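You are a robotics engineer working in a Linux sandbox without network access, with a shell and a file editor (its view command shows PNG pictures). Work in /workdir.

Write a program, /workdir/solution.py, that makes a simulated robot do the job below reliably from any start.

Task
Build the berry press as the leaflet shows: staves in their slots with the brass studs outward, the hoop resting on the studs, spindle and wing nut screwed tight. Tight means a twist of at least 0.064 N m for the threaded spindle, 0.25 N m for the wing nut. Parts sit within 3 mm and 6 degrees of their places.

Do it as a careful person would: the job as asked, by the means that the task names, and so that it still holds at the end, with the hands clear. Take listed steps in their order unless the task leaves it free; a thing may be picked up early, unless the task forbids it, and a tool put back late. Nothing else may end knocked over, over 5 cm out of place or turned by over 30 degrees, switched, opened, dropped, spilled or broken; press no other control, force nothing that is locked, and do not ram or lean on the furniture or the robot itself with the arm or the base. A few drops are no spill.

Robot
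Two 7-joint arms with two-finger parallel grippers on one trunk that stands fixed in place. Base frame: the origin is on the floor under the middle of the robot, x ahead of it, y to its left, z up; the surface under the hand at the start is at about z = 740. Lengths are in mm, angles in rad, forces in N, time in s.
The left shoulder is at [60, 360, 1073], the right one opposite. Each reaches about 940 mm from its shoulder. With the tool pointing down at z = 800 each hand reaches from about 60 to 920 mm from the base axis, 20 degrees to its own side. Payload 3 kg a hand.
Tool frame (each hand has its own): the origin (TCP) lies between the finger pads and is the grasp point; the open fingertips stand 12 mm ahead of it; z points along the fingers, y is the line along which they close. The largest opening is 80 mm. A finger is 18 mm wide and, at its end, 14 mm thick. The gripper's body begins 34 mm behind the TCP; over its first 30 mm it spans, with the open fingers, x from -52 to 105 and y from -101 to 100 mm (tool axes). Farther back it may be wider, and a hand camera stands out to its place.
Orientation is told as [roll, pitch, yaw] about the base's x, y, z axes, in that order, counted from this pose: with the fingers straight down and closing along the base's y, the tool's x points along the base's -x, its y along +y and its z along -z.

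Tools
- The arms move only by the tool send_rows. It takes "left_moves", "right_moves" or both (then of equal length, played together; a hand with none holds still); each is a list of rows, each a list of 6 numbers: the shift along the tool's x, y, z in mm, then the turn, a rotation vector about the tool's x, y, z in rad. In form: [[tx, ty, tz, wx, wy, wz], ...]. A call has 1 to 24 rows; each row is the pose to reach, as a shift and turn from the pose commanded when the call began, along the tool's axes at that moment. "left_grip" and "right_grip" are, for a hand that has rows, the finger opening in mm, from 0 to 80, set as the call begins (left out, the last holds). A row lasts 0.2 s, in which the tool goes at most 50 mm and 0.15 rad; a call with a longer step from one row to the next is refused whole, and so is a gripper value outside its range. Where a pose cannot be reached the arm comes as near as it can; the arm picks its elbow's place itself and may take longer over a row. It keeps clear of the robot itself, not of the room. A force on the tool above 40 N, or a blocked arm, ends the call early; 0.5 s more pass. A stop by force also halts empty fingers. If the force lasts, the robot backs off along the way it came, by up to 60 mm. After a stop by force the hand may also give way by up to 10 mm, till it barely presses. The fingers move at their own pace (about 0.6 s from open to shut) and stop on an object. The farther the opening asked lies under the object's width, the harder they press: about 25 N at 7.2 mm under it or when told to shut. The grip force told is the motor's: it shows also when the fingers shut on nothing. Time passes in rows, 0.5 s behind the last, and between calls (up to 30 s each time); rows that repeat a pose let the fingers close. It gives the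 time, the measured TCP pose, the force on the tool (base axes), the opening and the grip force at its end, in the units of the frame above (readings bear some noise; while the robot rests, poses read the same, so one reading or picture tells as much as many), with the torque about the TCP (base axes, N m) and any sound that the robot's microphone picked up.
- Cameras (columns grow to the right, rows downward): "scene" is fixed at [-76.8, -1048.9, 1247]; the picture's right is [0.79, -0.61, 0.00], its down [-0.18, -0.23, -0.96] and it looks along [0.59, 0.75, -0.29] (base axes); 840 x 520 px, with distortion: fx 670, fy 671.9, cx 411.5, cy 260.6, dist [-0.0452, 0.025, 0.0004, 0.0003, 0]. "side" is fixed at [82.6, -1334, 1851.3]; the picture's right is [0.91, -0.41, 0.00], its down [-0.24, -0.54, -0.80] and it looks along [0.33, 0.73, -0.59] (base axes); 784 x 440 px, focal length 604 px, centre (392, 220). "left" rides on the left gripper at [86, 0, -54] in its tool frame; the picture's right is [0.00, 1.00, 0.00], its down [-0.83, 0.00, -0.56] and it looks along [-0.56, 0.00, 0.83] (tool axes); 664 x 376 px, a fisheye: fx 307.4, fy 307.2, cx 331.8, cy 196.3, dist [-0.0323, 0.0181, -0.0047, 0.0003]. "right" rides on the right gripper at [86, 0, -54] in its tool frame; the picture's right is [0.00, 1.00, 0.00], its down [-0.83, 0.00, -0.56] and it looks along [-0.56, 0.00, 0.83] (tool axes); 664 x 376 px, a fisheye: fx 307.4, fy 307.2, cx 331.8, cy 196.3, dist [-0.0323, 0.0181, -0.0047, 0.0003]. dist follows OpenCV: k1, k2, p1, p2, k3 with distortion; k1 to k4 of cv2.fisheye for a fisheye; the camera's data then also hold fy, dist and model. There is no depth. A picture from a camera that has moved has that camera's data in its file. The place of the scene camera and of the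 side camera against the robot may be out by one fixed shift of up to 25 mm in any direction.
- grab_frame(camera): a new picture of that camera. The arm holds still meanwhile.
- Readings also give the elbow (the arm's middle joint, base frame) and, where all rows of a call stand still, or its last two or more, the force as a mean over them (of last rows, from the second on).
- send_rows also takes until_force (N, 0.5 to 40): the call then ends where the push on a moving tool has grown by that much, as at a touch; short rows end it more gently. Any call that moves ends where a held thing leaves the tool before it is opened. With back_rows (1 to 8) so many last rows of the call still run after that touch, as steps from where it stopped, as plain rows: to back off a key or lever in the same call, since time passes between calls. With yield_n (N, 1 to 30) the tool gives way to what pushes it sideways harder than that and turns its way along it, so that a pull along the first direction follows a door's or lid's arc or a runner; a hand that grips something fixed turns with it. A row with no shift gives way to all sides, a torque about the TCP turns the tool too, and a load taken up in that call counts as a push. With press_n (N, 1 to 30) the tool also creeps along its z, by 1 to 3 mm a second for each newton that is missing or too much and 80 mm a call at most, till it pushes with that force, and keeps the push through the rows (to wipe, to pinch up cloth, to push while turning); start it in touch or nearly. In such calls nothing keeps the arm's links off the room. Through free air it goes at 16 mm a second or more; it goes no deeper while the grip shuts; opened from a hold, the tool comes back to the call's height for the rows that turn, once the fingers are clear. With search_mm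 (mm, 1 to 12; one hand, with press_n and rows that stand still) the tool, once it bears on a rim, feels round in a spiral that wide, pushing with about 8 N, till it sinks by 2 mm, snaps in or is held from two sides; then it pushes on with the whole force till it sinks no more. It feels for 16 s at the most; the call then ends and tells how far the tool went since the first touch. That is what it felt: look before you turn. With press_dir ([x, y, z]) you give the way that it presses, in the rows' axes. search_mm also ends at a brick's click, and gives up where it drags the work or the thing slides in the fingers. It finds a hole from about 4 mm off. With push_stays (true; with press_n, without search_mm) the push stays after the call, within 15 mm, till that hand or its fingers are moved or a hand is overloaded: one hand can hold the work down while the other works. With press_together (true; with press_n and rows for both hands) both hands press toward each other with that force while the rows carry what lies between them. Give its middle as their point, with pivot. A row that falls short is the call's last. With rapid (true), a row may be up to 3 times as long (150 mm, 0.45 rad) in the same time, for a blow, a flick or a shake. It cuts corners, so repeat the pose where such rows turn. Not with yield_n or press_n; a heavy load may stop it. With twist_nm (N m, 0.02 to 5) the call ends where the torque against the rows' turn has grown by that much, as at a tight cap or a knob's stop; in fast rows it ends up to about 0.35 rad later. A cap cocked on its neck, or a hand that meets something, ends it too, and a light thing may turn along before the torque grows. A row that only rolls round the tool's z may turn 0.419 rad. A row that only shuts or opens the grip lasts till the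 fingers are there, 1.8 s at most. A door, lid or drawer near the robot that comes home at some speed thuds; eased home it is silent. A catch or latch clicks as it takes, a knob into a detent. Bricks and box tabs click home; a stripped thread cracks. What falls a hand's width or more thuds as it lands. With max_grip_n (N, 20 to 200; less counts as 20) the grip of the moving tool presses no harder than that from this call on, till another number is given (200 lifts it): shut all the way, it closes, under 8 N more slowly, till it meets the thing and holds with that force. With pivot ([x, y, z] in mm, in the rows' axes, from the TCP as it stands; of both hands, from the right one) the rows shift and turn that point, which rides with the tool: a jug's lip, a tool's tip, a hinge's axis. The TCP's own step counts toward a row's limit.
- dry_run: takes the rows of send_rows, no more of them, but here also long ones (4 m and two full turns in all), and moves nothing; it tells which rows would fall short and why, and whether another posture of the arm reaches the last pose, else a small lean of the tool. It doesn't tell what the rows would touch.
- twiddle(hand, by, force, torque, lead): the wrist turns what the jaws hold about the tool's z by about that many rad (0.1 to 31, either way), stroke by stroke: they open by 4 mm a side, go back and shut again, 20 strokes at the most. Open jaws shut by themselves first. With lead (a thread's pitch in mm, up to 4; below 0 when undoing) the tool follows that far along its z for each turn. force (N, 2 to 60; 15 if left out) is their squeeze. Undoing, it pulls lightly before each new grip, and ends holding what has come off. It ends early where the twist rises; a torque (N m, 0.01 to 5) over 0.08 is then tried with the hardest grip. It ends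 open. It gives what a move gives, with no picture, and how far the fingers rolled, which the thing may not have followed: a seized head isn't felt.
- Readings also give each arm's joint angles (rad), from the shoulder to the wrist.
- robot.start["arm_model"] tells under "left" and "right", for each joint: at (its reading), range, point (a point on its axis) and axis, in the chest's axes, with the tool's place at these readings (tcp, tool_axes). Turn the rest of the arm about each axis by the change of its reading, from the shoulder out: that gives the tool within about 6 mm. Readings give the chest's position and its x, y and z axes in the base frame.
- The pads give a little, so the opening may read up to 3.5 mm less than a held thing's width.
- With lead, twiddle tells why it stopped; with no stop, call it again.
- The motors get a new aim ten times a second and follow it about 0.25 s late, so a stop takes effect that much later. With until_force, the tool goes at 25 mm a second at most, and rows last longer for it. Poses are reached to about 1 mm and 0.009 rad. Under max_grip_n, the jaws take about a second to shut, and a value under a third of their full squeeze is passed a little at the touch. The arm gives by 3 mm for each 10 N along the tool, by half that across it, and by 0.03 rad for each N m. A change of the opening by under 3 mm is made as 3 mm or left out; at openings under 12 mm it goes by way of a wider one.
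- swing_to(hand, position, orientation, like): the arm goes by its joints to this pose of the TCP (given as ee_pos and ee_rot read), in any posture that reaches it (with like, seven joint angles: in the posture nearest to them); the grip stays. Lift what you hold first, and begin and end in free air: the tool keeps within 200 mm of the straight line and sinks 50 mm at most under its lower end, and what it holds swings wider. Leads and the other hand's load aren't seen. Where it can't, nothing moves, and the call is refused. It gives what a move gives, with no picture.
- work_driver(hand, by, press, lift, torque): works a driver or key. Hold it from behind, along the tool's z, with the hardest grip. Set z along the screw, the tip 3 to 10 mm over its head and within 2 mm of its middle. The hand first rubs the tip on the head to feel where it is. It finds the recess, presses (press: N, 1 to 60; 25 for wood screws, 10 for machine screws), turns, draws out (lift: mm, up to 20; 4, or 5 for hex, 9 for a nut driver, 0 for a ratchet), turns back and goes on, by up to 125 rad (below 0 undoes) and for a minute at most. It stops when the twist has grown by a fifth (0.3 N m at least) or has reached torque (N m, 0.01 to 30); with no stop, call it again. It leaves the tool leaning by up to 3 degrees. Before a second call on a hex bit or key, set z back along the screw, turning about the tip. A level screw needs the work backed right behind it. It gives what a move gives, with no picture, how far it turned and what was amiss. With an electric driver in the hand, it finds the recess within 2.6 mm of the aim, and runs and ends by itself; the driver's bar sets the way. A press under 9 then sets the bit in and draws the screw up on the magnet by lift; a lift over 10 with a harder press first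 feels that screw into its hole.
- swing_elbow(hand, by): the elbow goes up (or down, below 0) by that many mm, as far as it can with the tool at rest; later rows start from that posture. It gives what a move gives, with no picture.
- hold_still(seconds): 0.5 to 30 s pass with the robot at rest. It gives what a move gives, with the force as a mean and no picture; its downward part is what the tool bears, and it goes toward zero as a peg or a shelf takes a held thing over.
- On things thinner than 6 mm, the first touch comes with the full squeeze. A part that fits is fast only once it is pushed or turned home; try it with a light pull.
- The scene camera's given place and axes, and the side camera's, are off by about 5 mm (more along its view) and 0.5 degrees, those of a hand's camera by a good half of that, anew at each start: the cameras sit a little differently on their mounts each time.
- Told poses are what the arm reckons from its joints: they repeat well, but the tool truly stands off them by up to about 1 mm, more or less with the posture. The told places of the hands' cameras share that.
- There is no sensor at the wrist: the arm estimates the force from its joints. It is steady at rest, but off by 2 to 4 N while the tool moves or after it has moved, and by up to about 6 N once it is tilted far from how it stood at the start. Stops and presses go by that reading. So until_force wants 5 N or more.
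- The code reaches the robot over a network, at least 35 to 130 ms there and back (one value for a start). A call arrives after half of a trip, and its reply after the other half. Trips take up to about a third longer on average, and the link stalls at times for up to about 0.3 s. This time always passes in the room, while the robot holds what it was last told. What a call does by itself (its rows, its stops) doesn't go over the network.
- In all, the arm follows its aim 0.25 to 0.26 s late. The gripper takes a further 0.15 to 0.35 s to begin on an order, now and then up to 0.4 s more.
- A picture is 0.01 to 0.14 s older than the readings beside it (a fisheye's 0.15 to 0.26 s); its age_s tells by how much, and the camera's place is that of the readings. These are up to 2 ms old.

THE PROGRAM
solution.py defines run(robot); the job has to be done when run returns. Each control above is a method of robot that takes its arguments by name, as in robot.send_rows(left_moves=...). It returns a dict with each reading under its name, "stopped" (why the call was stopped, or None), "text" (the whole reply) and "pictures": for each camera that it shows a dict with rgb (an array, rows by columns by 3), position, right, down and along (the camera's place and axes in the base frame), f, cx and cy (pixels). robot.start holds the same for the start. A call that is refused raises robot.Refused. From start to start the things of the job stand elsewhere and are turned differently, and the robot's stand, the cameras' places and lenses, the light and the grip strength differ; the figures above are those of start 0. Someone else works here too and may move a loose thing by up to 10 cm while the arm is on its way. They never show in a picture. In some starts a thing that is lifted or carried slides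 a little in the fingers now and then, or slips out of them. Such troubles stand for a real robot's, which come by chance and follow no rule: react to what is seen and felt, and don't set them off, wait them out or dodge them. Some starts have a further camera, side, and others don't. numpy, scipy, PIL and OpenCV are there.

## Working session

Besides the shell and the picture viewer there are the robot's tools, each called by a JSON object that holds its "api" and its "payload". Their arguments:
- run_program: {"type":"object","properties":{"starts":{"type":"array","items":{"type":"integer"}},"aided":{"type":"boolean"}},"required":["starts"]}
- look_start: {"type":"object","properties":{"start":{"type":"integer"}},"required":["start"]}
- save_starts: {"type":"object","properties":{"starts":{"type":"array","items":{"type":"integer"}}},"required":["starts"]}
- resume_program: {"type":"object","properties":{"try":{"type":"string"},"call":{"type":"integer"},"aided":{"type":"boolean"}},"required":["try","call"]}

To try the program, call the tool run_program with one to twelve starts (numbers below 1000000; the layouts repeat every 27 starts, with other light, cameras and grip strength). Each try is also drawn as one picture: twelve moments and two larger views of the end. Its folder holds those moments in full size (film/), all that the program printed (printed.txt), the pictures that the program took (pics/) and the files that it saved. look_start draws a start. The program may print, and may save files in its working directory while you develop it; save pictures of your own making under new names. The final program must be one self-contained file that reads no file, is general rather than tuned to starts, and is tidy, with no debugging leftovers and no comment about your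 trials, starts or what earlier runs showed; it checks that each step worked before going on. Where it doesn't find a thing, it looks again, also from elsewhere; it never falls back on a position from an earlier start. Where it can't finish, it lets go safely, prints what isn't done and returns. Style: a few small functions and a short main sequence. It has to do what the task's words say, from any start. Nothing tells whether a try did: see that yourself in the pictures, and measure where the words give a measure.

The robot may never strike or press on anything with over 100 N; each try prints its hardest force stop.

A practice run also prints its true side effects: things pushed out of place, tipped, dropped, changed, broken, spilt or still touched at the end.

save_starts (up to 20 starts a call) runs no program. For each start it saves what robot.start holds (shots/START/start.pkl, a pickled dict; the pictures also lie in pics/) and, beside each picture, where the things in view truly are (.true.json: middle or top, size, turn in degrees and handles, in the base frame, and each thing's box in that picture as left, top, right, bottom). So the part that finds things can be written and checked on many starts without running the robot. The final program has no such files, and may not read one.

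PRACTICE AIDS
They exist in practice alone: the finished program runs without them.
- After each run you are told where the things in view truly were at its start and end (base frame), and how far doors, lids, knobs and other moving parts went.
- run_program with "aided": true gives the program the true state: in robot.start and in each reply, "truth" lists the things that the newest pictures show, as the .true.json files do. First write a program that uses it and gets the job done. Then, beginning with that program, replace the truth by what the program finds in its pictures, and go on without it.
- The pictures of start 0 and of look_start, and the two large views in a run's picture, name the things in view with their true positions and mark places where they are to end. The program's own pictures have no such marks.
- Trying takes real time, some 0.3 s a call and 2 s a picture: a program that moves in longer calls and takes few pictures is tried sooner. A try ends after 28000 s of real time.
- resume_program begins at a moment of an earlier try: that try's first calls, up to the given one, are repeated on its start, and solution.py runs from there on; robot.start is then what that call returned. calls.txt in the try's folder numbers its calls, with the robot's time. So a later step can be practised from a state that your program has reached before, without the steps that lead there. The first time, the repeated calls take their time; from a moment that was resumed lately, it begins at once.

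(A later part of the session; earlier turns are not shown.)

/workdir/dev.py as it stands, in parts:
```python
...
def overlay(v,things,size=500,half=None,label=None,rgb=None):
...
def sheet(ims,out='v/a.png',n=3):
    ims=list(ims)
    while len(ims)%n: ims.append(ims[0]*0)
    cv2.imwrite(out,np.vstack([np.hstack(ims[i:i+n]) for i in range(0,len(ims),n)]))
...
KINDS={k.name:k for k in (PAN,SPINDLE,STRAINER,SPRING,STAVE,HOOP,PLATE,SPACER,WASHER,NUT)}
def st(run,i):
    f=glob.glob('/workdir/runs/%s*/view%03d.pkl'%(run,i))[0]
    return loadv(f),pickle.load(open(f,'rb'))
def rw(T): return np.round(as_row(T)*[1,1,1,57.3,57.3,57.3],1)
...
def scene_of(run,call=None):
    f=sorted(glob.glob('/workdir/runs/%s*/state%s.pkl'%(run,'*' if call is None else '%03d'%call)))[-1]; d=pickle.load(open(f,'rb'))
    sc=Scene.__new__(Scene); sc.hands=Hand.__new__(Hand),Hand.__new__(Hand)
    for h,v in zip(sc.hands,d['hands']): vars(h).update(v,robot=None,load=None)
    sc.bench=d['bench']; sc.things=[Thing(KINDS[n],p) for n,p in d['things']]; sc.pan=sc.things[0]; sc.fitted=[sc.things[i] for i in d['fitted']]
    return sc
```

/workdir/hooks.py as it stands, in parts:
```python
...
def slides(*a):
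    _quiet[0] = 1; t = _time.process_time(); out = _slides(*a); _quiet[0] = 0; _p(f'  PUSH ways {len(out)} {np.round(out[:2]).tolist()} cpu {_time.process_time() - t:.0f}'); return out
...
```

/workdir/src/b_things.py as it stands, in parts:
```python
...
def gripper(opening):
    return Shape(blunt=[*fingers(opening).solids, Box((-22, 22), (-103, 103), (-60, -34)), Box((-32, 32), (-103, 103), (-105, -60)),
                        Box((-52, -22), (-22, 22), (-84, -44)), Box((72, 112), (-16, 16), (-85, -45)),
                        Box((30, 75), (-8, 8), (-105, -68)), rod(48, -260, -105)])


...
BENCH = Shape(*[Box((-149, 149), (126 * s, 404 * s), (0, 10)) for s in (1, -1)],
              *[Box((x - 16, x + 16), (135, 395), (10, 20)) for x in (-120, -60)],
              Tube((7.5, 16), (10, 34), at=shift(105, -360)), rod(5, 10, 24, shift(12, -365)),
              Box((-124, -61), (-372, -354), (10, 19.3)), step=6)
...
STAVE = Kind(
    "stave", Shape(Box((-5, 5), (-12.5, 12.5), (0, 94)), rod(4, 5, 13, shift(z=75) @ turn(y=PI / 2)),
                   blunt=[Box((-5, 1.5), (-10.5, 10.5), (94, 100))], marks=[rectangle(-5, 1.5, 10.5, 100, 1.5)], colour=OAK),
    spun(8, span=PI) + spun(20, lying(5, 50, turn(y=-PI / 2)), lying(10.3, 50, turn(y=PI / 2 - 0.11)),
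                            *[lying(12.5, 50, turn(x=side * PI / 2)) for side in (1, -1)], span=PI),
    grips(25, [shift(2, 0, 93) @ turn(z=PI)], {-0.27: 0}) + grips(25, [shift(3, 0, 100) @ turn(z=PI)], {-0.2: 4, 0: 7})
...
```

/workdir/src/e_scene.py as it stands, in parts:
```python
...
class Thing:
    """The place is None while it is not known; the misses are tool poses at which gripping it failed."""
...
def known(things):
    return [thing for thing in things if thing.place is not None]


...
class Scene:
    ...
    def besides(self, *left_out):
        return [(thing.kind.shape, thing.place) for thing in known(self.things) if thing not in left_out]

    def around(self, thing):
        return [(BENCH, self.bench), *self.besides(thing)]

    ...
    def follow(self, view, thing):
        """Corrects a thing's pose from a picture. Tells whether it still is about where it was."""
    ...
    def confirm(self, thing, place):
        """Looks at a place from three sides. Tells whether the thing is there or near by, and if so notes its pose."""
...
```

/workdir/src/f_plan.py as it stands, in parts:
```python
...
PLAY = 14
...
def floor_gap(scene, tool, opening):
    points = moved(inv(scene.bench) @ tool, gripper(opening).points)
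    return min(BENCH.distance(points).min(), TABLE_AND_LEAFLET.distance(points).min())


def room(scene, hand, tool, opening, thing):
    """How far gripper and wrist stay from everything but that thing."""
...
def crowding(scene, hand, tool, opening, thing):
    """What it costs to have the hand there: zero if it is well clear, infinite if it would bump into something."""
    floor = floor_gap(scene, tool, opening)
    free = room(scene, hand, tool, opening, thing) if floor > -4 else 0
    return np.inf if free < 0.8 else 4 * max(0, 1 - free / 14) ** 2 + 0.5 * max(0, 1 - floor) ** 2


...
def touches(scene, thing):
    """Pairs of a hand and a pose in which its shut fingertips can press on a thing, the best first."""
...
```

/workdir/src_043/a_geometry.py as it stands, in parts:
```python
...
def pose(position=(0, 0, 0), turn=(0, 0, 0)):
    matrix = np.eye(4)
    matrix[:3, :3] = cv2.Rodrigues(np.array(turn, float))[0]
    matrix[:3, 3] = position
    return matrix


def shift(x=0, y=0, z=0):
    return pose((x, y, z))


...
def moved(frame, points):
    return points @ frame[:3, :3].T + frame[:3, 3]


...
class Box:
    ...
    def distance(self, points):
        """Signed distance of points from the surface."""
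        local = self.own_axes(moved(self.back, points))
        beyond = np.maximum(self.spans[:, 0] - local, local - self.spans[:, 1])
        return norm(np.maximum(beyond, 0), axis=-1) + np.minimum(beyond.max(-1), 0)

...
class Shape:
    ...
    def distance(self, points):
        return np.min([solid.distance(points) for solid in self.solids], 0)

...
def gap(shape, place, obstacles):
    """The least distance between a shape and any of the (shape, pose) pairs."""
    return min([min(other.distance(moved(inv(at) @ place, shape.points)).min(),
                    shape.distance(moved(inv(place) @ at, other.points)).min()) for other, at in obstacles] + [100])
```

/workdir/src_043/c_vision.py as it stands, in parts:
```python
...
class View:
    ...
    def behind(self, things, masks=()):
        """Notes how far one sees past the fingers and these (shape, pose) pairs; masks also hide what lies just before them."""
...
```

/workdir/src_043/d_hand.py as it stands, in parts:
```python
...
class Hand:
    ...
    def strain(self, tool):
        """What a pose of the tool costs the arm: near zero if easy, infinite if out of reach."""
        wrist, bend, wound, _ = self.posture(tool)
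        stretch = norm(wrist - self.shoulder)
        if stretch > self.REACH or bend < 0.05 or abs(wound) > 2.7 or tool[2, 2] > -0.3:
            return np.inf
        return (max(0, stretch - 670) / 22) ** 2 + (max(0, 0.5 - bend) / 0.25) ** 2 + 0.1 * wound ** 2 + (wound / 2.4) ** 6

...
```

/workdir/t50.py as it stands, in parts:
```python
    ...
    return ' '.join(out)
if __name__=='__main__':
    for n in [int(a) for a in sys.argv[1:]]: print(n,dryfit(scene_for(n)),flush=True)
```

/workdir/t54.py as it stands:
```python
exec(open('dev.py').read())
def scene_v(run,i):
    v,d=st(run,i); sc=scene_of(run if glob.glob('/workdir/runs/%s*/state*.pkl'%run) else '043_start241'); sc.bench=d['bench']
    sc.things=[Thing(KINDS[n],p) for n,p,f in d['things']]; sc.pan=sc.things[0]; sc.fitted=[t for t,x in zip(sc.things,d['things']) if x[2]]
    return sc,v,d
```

```bash
cd /workdir && cat > lg.sh <<'EOF'
#!/bin/bash
# lg.sh RUN FROM TO [width]
awk -F'[][ ]' -v a=$2 -v b=$3 '$2>=a && $2<=b' runs/$1/log.txt | grep -v "steer\|lowest\| hold \|follow.*True.*tilt 0 " | sed -E 's/ +/ /g; s/^\[([0-9]+) [0-9]+s\]/\1/; s/\. / /g; s/\.\]/]/g; s/ from \[.*//; s/ d \[.*//; s/ wound.*//; s/stave //' | uniq | cut -c1-${4:-110}
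EOF
chmod +x lg.sh; echo 253; ./lg.sh 045_start253 500 700 | grep -v "plan NONE" | head -30; echo 255; ./lg.sh 045_start255 399 700 | grep -v "plan NONE\|took\|lowered True\|INSPECT.*True" | head -34
```

```text
253
501 took, opening 24.1 off [-0.5 0 0.2 0 -0.1 -0 ]
510 SET DOWN [693.2 408 738.6 0 0 86.8]
510 plan left cost 6.2 at [694 408 741] lean 0.20>0.20
517 took, opening 23.7 off [ 0.5 0 0.4 -0 -0.1 0 ]
529 lowered True height 10.8
533 INSPECT v94 True 0.83/0.79
533 === (cpu 1104 wall 6253)
533 STOPOVERS 0 None cpu 0
545 CONFIRM v95 True 0.51 0.70 [750 83 755] axis [-0.99 0.16 0.02]
545 STOPOVERS 0 None cpu 0
545 PUSH ways 0 [] cpu 1
545 PUSHED False [750 83 755]
557 CONFIRM v98 True 0.51 0.72 [750 83 754] axis [-0.99 0.16 0.02]
557 STOPOVERS 0 None cpu 0
557 PUSH ways 0 [] cpu 1
557 PUSHED False [750 83 754]
569 CONFIRM v101 True 0.50 0.76 [750 83 753] axis [-0.99 0.16 0.02]
569 STOPOVERS 0 None cpu 0
569 PUSH ways 0 [] cpu 1
569 PUSHED False [750 83 753]
581 CONFIRM v104 True 0.51 0.73 [750 83 754] axis [-0.99 0.16 0.02]
581 STOPOVERS 0 None cpu 0
581 PUSH ways 0 [] cpu 1
581 PUSHED False [750 83 754]
593 CONFIRM v107 True 0.51 0.69 [749 83 756] axis [-0.99 0.16 0.03]
593 STOPOVERS 0 None cpu 0
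593 PUSH ways 0 [] cpu 1
593 PUSHED False [749 83 756]
605 CONFIRM v110 True 0.54 0.72 [750 83 754] axis [-0.99 0.16 0.02]
605 STOPOVERS 0 None cpu 0
255
399 FORCED DROP [ 34 -37 187] fitted 6
400 ! send l [662.7, 11.6, 1026.4] [-1.3, -0.2, 2.4] 80.0 {'heard': 'thud'} 
402 LOST
405 OTHER WAY ROUND v71 0.29>0.45
408 OTHER WAY ROUND v72 0.22>0.28
408 INSPECT v72 False 0.84/0.22
421 OTHER WAY ROUND v73 0.56>0.69
421 CONFIRM v73 True 0.34 0.69 [745 -31 749] axis [0.74 0.67 0.01]
426 plan left cost 9.2 at [678 263 750] lean 0.20>0.20
446 ! send l F touch [663.8, 11.6, 893.0] [-0.1, -0.2, 2.5] 23.8 
451 ! send l F touch [663.8, 10.9, 893.3] [-0.6, 0.8, 2.8] 23.8 
467 === (cpu 398 wall 2985)
467 plan left cost 7.0 at [679 211 749] lean 0.20>0.20
494 === (cpu 402 wall 3067)
494 STOPOVERS 0 None cpu 0
494 STOPOVERS 4 [ 647.6 -191.4 754.5 36.4 77.9 -40.7] cpu 48
494 plan right cost 14.9 at [592 -14 816] lean 0.51>0.48
499 follow v89 True 0.68 [589.4 -19.6 816.9] tilt 145
511 SET DOWN [ 726.9 -247.1 754.5 -109.4 19.4 122.1]
511 STOPOVERS 0 None cpu 0
511 STOPOVERS 4 [ 639.8 -189.9 749.4 0 0 90 ] cpu 5
511 plan right cost 13.6 at [ 728 -248 757] lean 0.47>1.00
516 follow v91 True 0.72/0.72 [ 727.7 -248.6 755.2] tilt 84
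528 SET DOWN [ 639.8 -189.9 749.4 0 0 120 ]
528 plan left cost 6.3 at [ 640 -189 751] lean 0.20>0.20
554 === (cpu 463 wall 3562)
554 STOPOVERS 0 None cpu 0
569 CONFIRM v98 True 0.61 0.76 [744 -31 749] axis [0.74 0.67 0 ]
569 STOPOVERS 0 None cpu 1
569 PUSH ways 5 [[90.0, 0.0, 0.0], [0.0, 130.0, 0.0]] cpu 10
569 PUSHED False [744 -31 749]
583 CONFIRM v101 True 0.62 0.75 [745 -31 749] axis [ 0.74 0.67 -0 ]
583 STOPOVERS 0 None cpu 1
583 PUSH ways 5 [[90.0, 0.0, 0.0], [0.0, 130.0, 0.0]] cpu 10
```

```bash
cd /workdir && cat > t85.py <<'EOF'
from t54 import *
CASES={'253':('045_start253',98,95),'255':('045_start255',101,98),'243':('045_start243',37,34)}
def case(k):
    run,i,j=CASES[k]; sc,v,d=scene_v(run,i-1); loose=[t for t in sc.things if t.kind is STAVE and t not in sc.fitted]
    for n in range(i-6,i+12):
        try: s2=scene_v(run,n)[0]
        except Exception: continue
        ts=[t for t in known(s2.things) if t.kind is STAVE and t not in s2.fitted and t.place[2,2]<.9]
        if ts and n>=j: return s2,ts[0],run,j
    s2=scene_of(run); s2.things=sc.things; s2.pan=sc.pan; s2.fitted=sc.fitted; t=[t for t in loose if t.place is None][0]
    it=iter([st(run,n)[0] for n in (j,j+1,j+2)]); s2.look_at=lambda *a:next(it)
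    s2.confirm(t,pose({'253':(750,83,740),'255':(744,-31,740),'243':(589,-32,760)}[k])); return s2,t,run,j
if __name__=='__main__':
  ims=[]
  for k in CASES:
    sc,t,run,j=case(k); print(k,rw(t.place),np.round(t.place[:3,0],2),'pan',rw(sc.pan.place)[:2]); pickle.dump((run,j,[(x.kind.name,x.place,x in sc.fitted) for x in sc.things],sc.things.index(t)),open(f'/tmp/case{k}.pkl','wb'))
    ims.append(overlay(st(run,j)[0].behind([]),[(STAVE.shape,t.place)],size=520,half=170,label=k))
    rows=[]
    for h in sc.hands:
      for g in STAVE.grips:
        tool=t.place@g.tool
        if h.strain(tool)<np.inf and floor_gap(sc,tool,g.width+PLAY)>-8:
            near=sc.besides(t); G=gripper(g.width+PLAY); w=min(near,key=lambda o:gap(G,tool,[o])); nm=[n for n,v in KINDS.items() if v.shape is w[0]][0]
            r=room(sc,h,tool,g.width+PLAY,t); rows.append((r,f'{h.side} {g.width} {g.cost} {np.round(tool[:3,3])} {np.round(tool[:3,2],2)} floor {floor_gap(sc,tool,g.width+PLAY):.1f} room {r:.1f} {nm}'))
    for r,s in sorted(rows)[::-1][:4]: print('  ',s)
  sheet(ims)
EOF
python3 t85.py
```

```text
253 [799.3  71.1 754.7 -69.  -65.8  57.4] [0.16 0.98 0.12] pan [655.7  -1.3]
   left 10 14 [750.  79. 759.] [ 0.02  0.11 -0.99] floor 0.6 room -11.5 pan
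   left 10 14 [750.  79. 759.] [ 0.02  0.11 -0.99] floor 0.6 room -11.5 pan
   right 10 10 [705.  86. 761.] [ 0.77 -0.05 -0.64] floor -4.7 room -21.8 stave
   left 10 10 [705.  86. 761.] [ 0.77 -0.05 -0.64] floor -4.7 room -21.8 stave
255 [ 707.3  -64.9  745.1 -102.8  -40.6 -103.7] [-0.01  0.02  1.  ] pan [627.   51.5]
   right 25 16 [774.  -5. 758.] [ 0.25  0.2  -0.95] floor 4.3 room -11.5 stave
   right 25 14 [708. -64. 751.] [ 0.53  0.45 -0.72] floor -4.7 room -12.0 pressure plate
   left 25 14 [708. -64. 751.] [ 0.53  0.45 -0.72] floor -4.7 room -12.0 pressure plate
   right 25 16 [729. -45. 758.] [ 0.53  0.45 -0.72] floor 3.0 room -12.3 stave
243 [ 616.2    9.9  787.5   73.    70.5 -120.1] [-0.51  0.1  -0.85] pan [623.1 -24. ]
   right 25 14 [569. -74. 812.] [-0.01  0.66 -0.75] floor 36.2 room -0.4 pan
   left 25 14 [569. -74. 812.] [-0.01  0.66 -0.75] floor 36.2 room -0.4 pan
   right 25 14 [569. -74. 812.] [ 0.24  0.8  -0.55] floor 25.6 room -1.0 pan
   left 25 14 [569. -74. 812.] [ 0.24  0.8  -0.55] floor 25.6 room -1.0 pan
```

View /workdir/v/a.png

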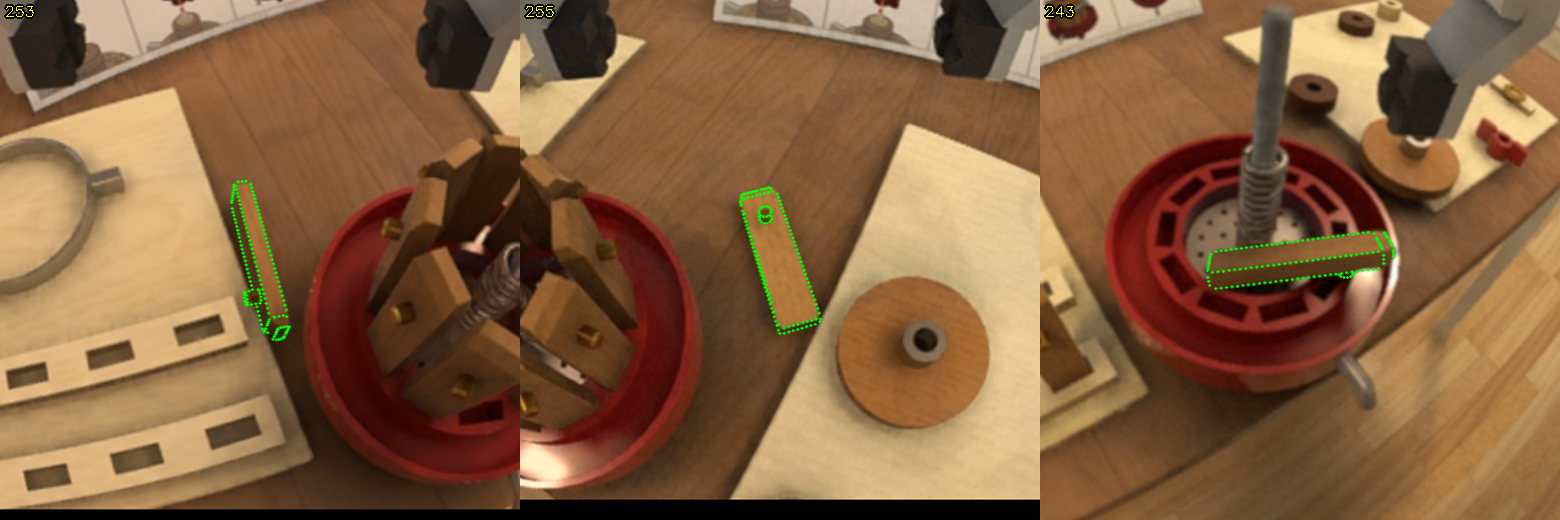

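```bash
cd /workdir && cat > t86.py <<'EOF'
from t54 import *
def load(k):
    run,j,T,i=pickle.load(open(f'/tmp/case{k}.pkl','rb')); sc=scene_v(run,j)[0]
    sc.things=[Thing(KINDS[n],p) for n,p,f in T]; sc.pan=sc.things[0]; sc.fitted=[t for t,x in zip(sc.things,T) if x[2]]; return sc,sc.things[i]
if __name__=='__main__':
  for k in ('255','253','243'):
    sc,t=load(k); T=touches(sc,t); W=slides(sc,t); print(k,'touches',len(T),'ways',np.round(W).tolist())
    for h,tool in T[:60:12]:
        print('  ',h.side,np.round(tool[:3,3]),np.round(tool[:3,2],2),np.round(tool[:3,1],2),'strain %.1f'%h.strain(tool),[ (round(h.strain(pose(w)@tool),1),round(crowding(sc,h,pose(w)@tool,0,t),1)) for w in W])
    clearance=lambda place:(BENCH.distance(moved(inv(sc.bench)@place,STAVE.shape.points)+(0,0,3)).min(),gap(STAVE.shape,place,sc.besides(t)))
    print('  ',np.round(clearance(t.place),1),[np.round(clearance(shift(20*np.cos(a),20*np.sin(a))@t.place)).tolist() for a in around(12)])
EOF
python3 t86.py | sed 's/np.float64//g'
```

```text
255 touches 60 ways [[90.0, 0.0, 1.0], [0.0, 130.0, 0.0], [65.0, 113.0, 0.0], [0.0, 90.0, 0.0], [113.0, 65.0, 1.0]]
   right [746. -27. 762.] [ 0.  0. -1.] [-0.9  -0.43  0.  ] strain 0.4 [(inf, 0.0), (inf, inf), (inf, (3.3)), (inf, inf), (inf, 0.0)]
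   right [735. -28. 761.] [ 0.  0. -1.] [-0.9  -0.43  0.  ] strain 0.0 [(inf, 0.0), (inf, inf), (inf, inf), (inf, inf), (inf, 0.0)]
   right [731. -33. 761.] [ 0.  0. -1.] [-0.9  -0.43  0.  ] strain 0.0 [(inf, 0.0), (inf, inf), (inf, (3.5)), ((3.3), inf), (inf, 0.0)]
   right [752. -40. 763.] [ 0.  0. -1.] [-0.08 -1.    0.  ] strain 0.7 [(inf, 0.0), (inf, inf), (inf, 0.0), (inf, inf), (inf, 0.0)]
   right [742. -49. 759.] [ 0.  0. -1.] [-0.56 -0.83  0.  ] strain 0.1 [(inf, 0.0), (inf, inf), (inf, 0.0), ((3.6), inf), (inf, 0.0)]
   [ 1.7 12.2] [[2.0, 16.0], [12.0, 24.0], [19.0, 30.0], [22.0, 29.0], [19.0, 24.0], [12.0, 24.0], [2.0, 16.0], [-4.0, 5.0], [-4.0, -1.0], [-4.0, -1.0], [-4.0, -1.0], [-4.0, 5.0]]
253 touches 60 ways []
   left [751.  83. 759.] [ 0.  0. -1.] [ 0.93 -0.37  0.  ] strain 0.0 []
   left [745.  80. 768.] [ 0.  0. -1.] [ 0.62 -0.79  0.  ] strain 0.1 []
   left [745.  85. 775.] [ 0.06 -0.39 -0.92] [0.99 0.14 0.  ] strain 0.0 []
   left [756.  74. 772.] [ 0.  0. -1.] [ 0.14 -0.99  0.  ] strain 0.4 []
   left [758.  78. 775.] [-0.14 -0.36 -0.92] [ 0.93 -0.37  0.  ] strain 0.2 []
   [0.7 7.8] [[-0.0, 19.0], [-3.0, 25.0], [-4.0, 28.0], [-4.0, 26.0], [-4.0, 20.0], [-3.0, 11.0], [2.0, 0.0], [9.0, -6.0], [15.0, -6.0], [17.0, -5.0], [14.0, -1.0], [8.0, 9.0]]
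243 touches 60 ways []
   left [586. -39. 816.] [ 0.04  0.39 -0.92] [ 0.99 -0.11  0.  ] strain 0.0 []
   right [586. -36. 815.] [ 0.34 -0.18 -0.92] [-0.47 -0.88  0.  ] strain 0.0 []
   right [584. -19. 817.] [ 0.21 -0.33 -0.92] [-0.85 -0.53  0.  ] strain 0.0 []
   right [579. -32. 824.] [ 0.53 -0.29 -0.8 ] [-0.47 -0.88  0.  ] strain 0.0 []
   right [581. -38. 823.] [ 0.33  0.21 -0.92] [-0.53  0.85  0.  ] strain 0.7 []
   [67.8 -2.9] [[68.0, -5.0], [60.0, -5.0], [55.0, -9.0], [53.0, -10.0], [55.0, -10.0], [60.0, -9.0], [68.0, -7.0], [76.0, -5.0], [82.0, -5.0], [85.0, -4.0], [83.0, -3.0], [76.0, -5.0]]
```

```bash
cd /workdir && wc -l src/*.py && cat build.sh
```

```text
  167 src/a_geometry.py
  143 src/b_things.py
  191 src/c_vision.py
  114 src/d_hand.py
  346 src/e_scene.py
  154 src/f_plan.py
  342 src/g_work.py
 1457 total
#!/bin/bash
# build.sh [final] : joins src/*.py (+ hooks.py and extra files) into solution.py
cd /workdir
if [ "$1" = final ]; then cat src/*.py > solution.py; else cat src/*.py hooks.py "$@" > solution.py; fi
python3 -c "import solution" && wc -l solution.py
```

```bash
cd /workdir && cat src/f_plan.py
```

```text
# ---------------------------------------------------------------- choosing grips

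Plan = collections.namedtuple("Plan", "cost hand thing grip goal")
PLAY = 14
HOVER = shift(z=-50)


def floor_gap(scene, tool, opening):
    points = moved(inv(scene.bench) @ tool, gripper(opening).points)
    return min(BENCH.distance(points).min(), TABLE_AND_LEAFLET.distance(points).min())


def room(scene, hand, tool, opening, thing):
    """How far gripper and wrist stay from everything but that thing."""
    near = [(shape, place) for shape, place in scene.besides(thing) if norm((place - tool)[:3, 3]) < 380]
    wrist, _, _, housing = hand.posture(tool)
    arm_gaps = [min(shape.distance(moved(inv(place), np.array([wrist, housing]))) - (68, 52))
                for shape, place in near + [(TABLE_AND_LEAFLET, scene.bench)]]
    return min(gap(gripper(opening), tool, near), *arm_gaps)


def crowding(scene, hand, tool, opening, thing):
    """What it costs to have the hand there: zero if it is well clear, infinite if it would bump into something."""
    floor = floor_gap(scene, tool, opening)
    free = room(scene, hand, tool, opening, thing) if floor > -4 else 0
    return np.inf if free < 0.8 else 4 * max(0, 1 - free / 14) ** 2 + 0.5 * max(0, 1 - floor) ** 2


def grasping(scene, hand, thing, grip):
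    """What it costs to close in on a thing; infinite if the hand or the closing fingers would meet something else."""
    tool = thing.place @ grip.tool
    cost = crowding(scene, hand, tool, grip.width + PLAY, thing)
    if cost == np.inf:
        return cost
    return max(cost, crowding(scene, hand, tool, grip.width, thing)) + crowding(scene, hand, tool @ HOVER, grip.width + PLAY, thing)


def dragging(scene, hand, grip, goal):
    """What it costs to slide the pan to a goal; it runs straight only if it trails behind the hand."""
    start, pan = scene.pan.place @ grip.tool, scene.pan.place
    aside = norm(unit((start - pan)[:2, 3]) - unit((goal - pan)[:2, 3]))
    return 5 * aside + max(crowding(scene, hand, tool, grip.width + PLAY, scene.pan) for tool in hand.path(start, goal @ grip.tool, 25))


def best_plan(scene, things, goals):
    """The cheapest way to take one of the things to one of the goals, or None."""
    options = []
    for hand, thing in itertools.product(scene.hands, known(things) if goals else ()):
        for_press = scene.in_press(thing.kind, goals[0])
        for number, grip in enumerate(thing.kind.grips):
            if for_press and grip.cost >= MAKESHIFT:
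                continue
            tool = thing.place @ grip.tool
            cost = grip.cost + hand.strain(tool) + norm((hand.aim - tool)[:3, :3]) / 8 + 5 * sum(not differ(tool, miss, 8, 0.2) for miss in thing.misses)
            if cost < np.inf:
                options += [(cost + hand.strain(goal @ grip.tool), hand, thing, number, goal) for goal in goals]
    taking = functools.cache(lambda hand, thing, number: grasping(scene, hand, thing, thing.kind.grips[number]))
    best = Plan(np.inf, *[None] * 4)
    for cost, hand, thing, number, goal in sorted(options, key=lambda option: option[0]):
        grip = thing.kind.grips[number]
        if cost >= best.cost:
            break
        if cost + taking(hand, thing, number) < best.cost:
            corners = scene.route(hand, thing.place @ grip.tool, goal @ grip.tool, Load(thing, inv(grip.tool), grip.width, None))[:2]
            cost += taking(hand, thing, number) + sum(hand.strain(corner) for corner in corners) / 4
            if cost < best.cost:
                cost += dragging(scene, hand, grip, goal) if thing is scene.pan else crowding(scene, hand, goal @ grip.tool, grip.width + PLAY, thing)
                best = min(best, Plan(cost, hand, thing, grip, goal), key=lambda plan: plan.cost)
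    return best if best.hand else None


def stands_free(scene, thing, place):
    """Whether a thing would stand there safely, wholly on one surface and clear of everything else."""
    points = moved(inv(scene.bench) @ place, thing.kind.shape.points)
    floor = points[:, 2].min()
    under = BENCH.distance(points * (1, 1, 0) + (0, 0, 5))
    even = under.max() < -3 if floor > 5 else under.min() > 8
    return (even and floor < 15 and points[:, 2].max() < 130 and BENCH.distance(points + (0, 0, 9)).min() > 8
            and gap(thing.kind.shape, place, scene.besides(thing)) > 20)


def free_stands(scene, thing, attitude):
    """For one spot after another, the handiest first: the poses in which a thing could rest there, turned any way."""
    spots = [scene.bench @ shift(x, y) for x in range(-140, 121, 40) for y in range(-480, 481, 40)]
    reach = lambda spot: min(norm((spot[:3, 3] - hand.shoulder)[:2]) for hand in scene.hands)
    wood_on_wood = lambda spot: thing.kind is STAVE and scene.floors(moved(inv(scene.bench), spot[:3, 3])) == 0
    for spot in sorted(spots, key=lambda spot: norm((spot - thing.place)[:2, 3]) + 2 * max(0, reach(spot) - 640) + 100 * wood_on_wood(spot)):
        yield [stand for twist in spun(12) if stands_free(scene, thing, stand := scene.flat(thing.kind, spot @ twist @ attitude))]


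def stopovers(scene, thing, goals):
    """Poses at some free spot that a hand can take a thing to, and from which one can take it on to a goal, or else stand it up."""
    kind, as_it_lies = thing.kind, pose(-middle_of(thing.kind, thing.place)) @ thing.place
    if not any(hand.strain(thing.place @ grip.tool) < np.inf and grasping(scene, hand, thing, grip) < np.inf
               for hand in scene.hands for grip in kind.grips):
        return []
    for attitude, direct in ((STILL, True), (as_it_lies, True), (as_it_lies, False)):
        for stands in free_stands(scene, thing, attitude):
            if best_plan(scene, [thing], stands):
                onward = goals if direct else [scene.flat(kind, pose(middle_of(kind, stands[0])) @ twist) for twist in spun(12)]
                stands = [stand for stand in stands if best_plan(scene, [Thing(kind, stand)], onward)]
                if best_plan(scene, [thing], stands):
                    return stands
    return []


def slides(scene, thing):
    """Shifts along which a thing meets nothing new and after which a hand can grip it, the best first. A tipped thing may ride up its edge."""
    kind, start, found = thing.kind, thing.place, []
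    clearance = lambda place: min(BENCH.distance(moved(inv(scene.bench) @ place, kind.shape.points) + (0, 0, 3)).min(),
                                  gap(kind.shape, place, scene.besides(thing)))
    least, slope = min(clearance(start), 2) - 1, (scene.flat(kind, start) @ inv(start))[2, :2]
    for level in np.c_[np.cos(around(12)), np.sin(around(12))]:
        for distance in range(10, 131, 10):
            way = distance * np.r_[level, max(0, -slope @ level)]
            x, y, _ = moved(inv(scene.bench), middle_of(kind, start) + way)
            if clearance(pose(way) @ start) < least or not TABLE_EDGE + 50 < x < 230 or abs(y) > 520:
                break
            if distance in (30, 60, 90, 130):
                thing.place = scene.flat(kind, pose(way) @ start)
                plan = best_plan(scene, [thing], [thing.place])
                found += [(plan.cost + distance / 20, way)] if plan else []
    thing.place = start
    return [way for _, way in sorted(found, key=lambda pair: pair[0])]


def touches(scene, thing):
    """Pairs of a hand and a pose in which its shut fingertips can press on a thing, the best first."""
    middle, options = middle_of(thing.kind, thing.place), []
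    for hand, angle, lean in itertools.product(scene.hands, around(12), (0, 0.4, -0.4, 0.65, 0.8)):
        x, y, _ = middle - hand.shoulder
        tips = shift(z=4 + 9 * abs(lean)) @ turn(z=np.arctan2(y, x) + angle) @ turn(y=lean) @ DOWN @ shift(z=-11)
        options += [(hand.strain(pose(point) @ tips) + 2 * abs(lean) + norm((point - middle)[:2]) / 8, hand, pose(point) @ tips)
                    for point in moved(thing.place, thing.kind.shape.core)]
    options = sorted([option for option in options if option[0] < np.inf], key=lambda option: option[0])
    clear = ((hand, tool) for _, hand, tool in options if max(crowding(scene, hand, at, 0, thing) for at in (tool, shift(z=40) @ tool)) < 3)
    return list(itertools.islice(clear, 60))


def work_place(scene):
    """Where the pan is best within reach of both hands and can be drawn to without touching anything; None if that gains little."""
    start, others = scene.pan.place, scene.besides(scene.pan)

    def stretch(spot):
        left, right = [norm((spot[:3, 3] - hand.shoulder)[:2]) for hand in scene.hands]
        return max(left + 50, right) + abs(moved(inv(scene.bench), spot[:3, 3])[1]) / 4

    spots = [scene.bench @ shift(x, y) for x in range(TABLE_EDGE + 85, 100, 12) for y in range(-36, 37, 12)]
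    for spot in sorted([spot for spot in spots if stretch(spot) < stretch(start) - 30], key=stretch):
        way = (spot - start)[:3, 3] * (1, 1, 0)
        if all(gap(PAN.shape, pose(way * share) @ start, others) > margin for share, margin in ((1, 18), (0.8, 12), (0.6, 10), (0.4, 6), (0.2, 3))):
            return pose(way) @ start
```

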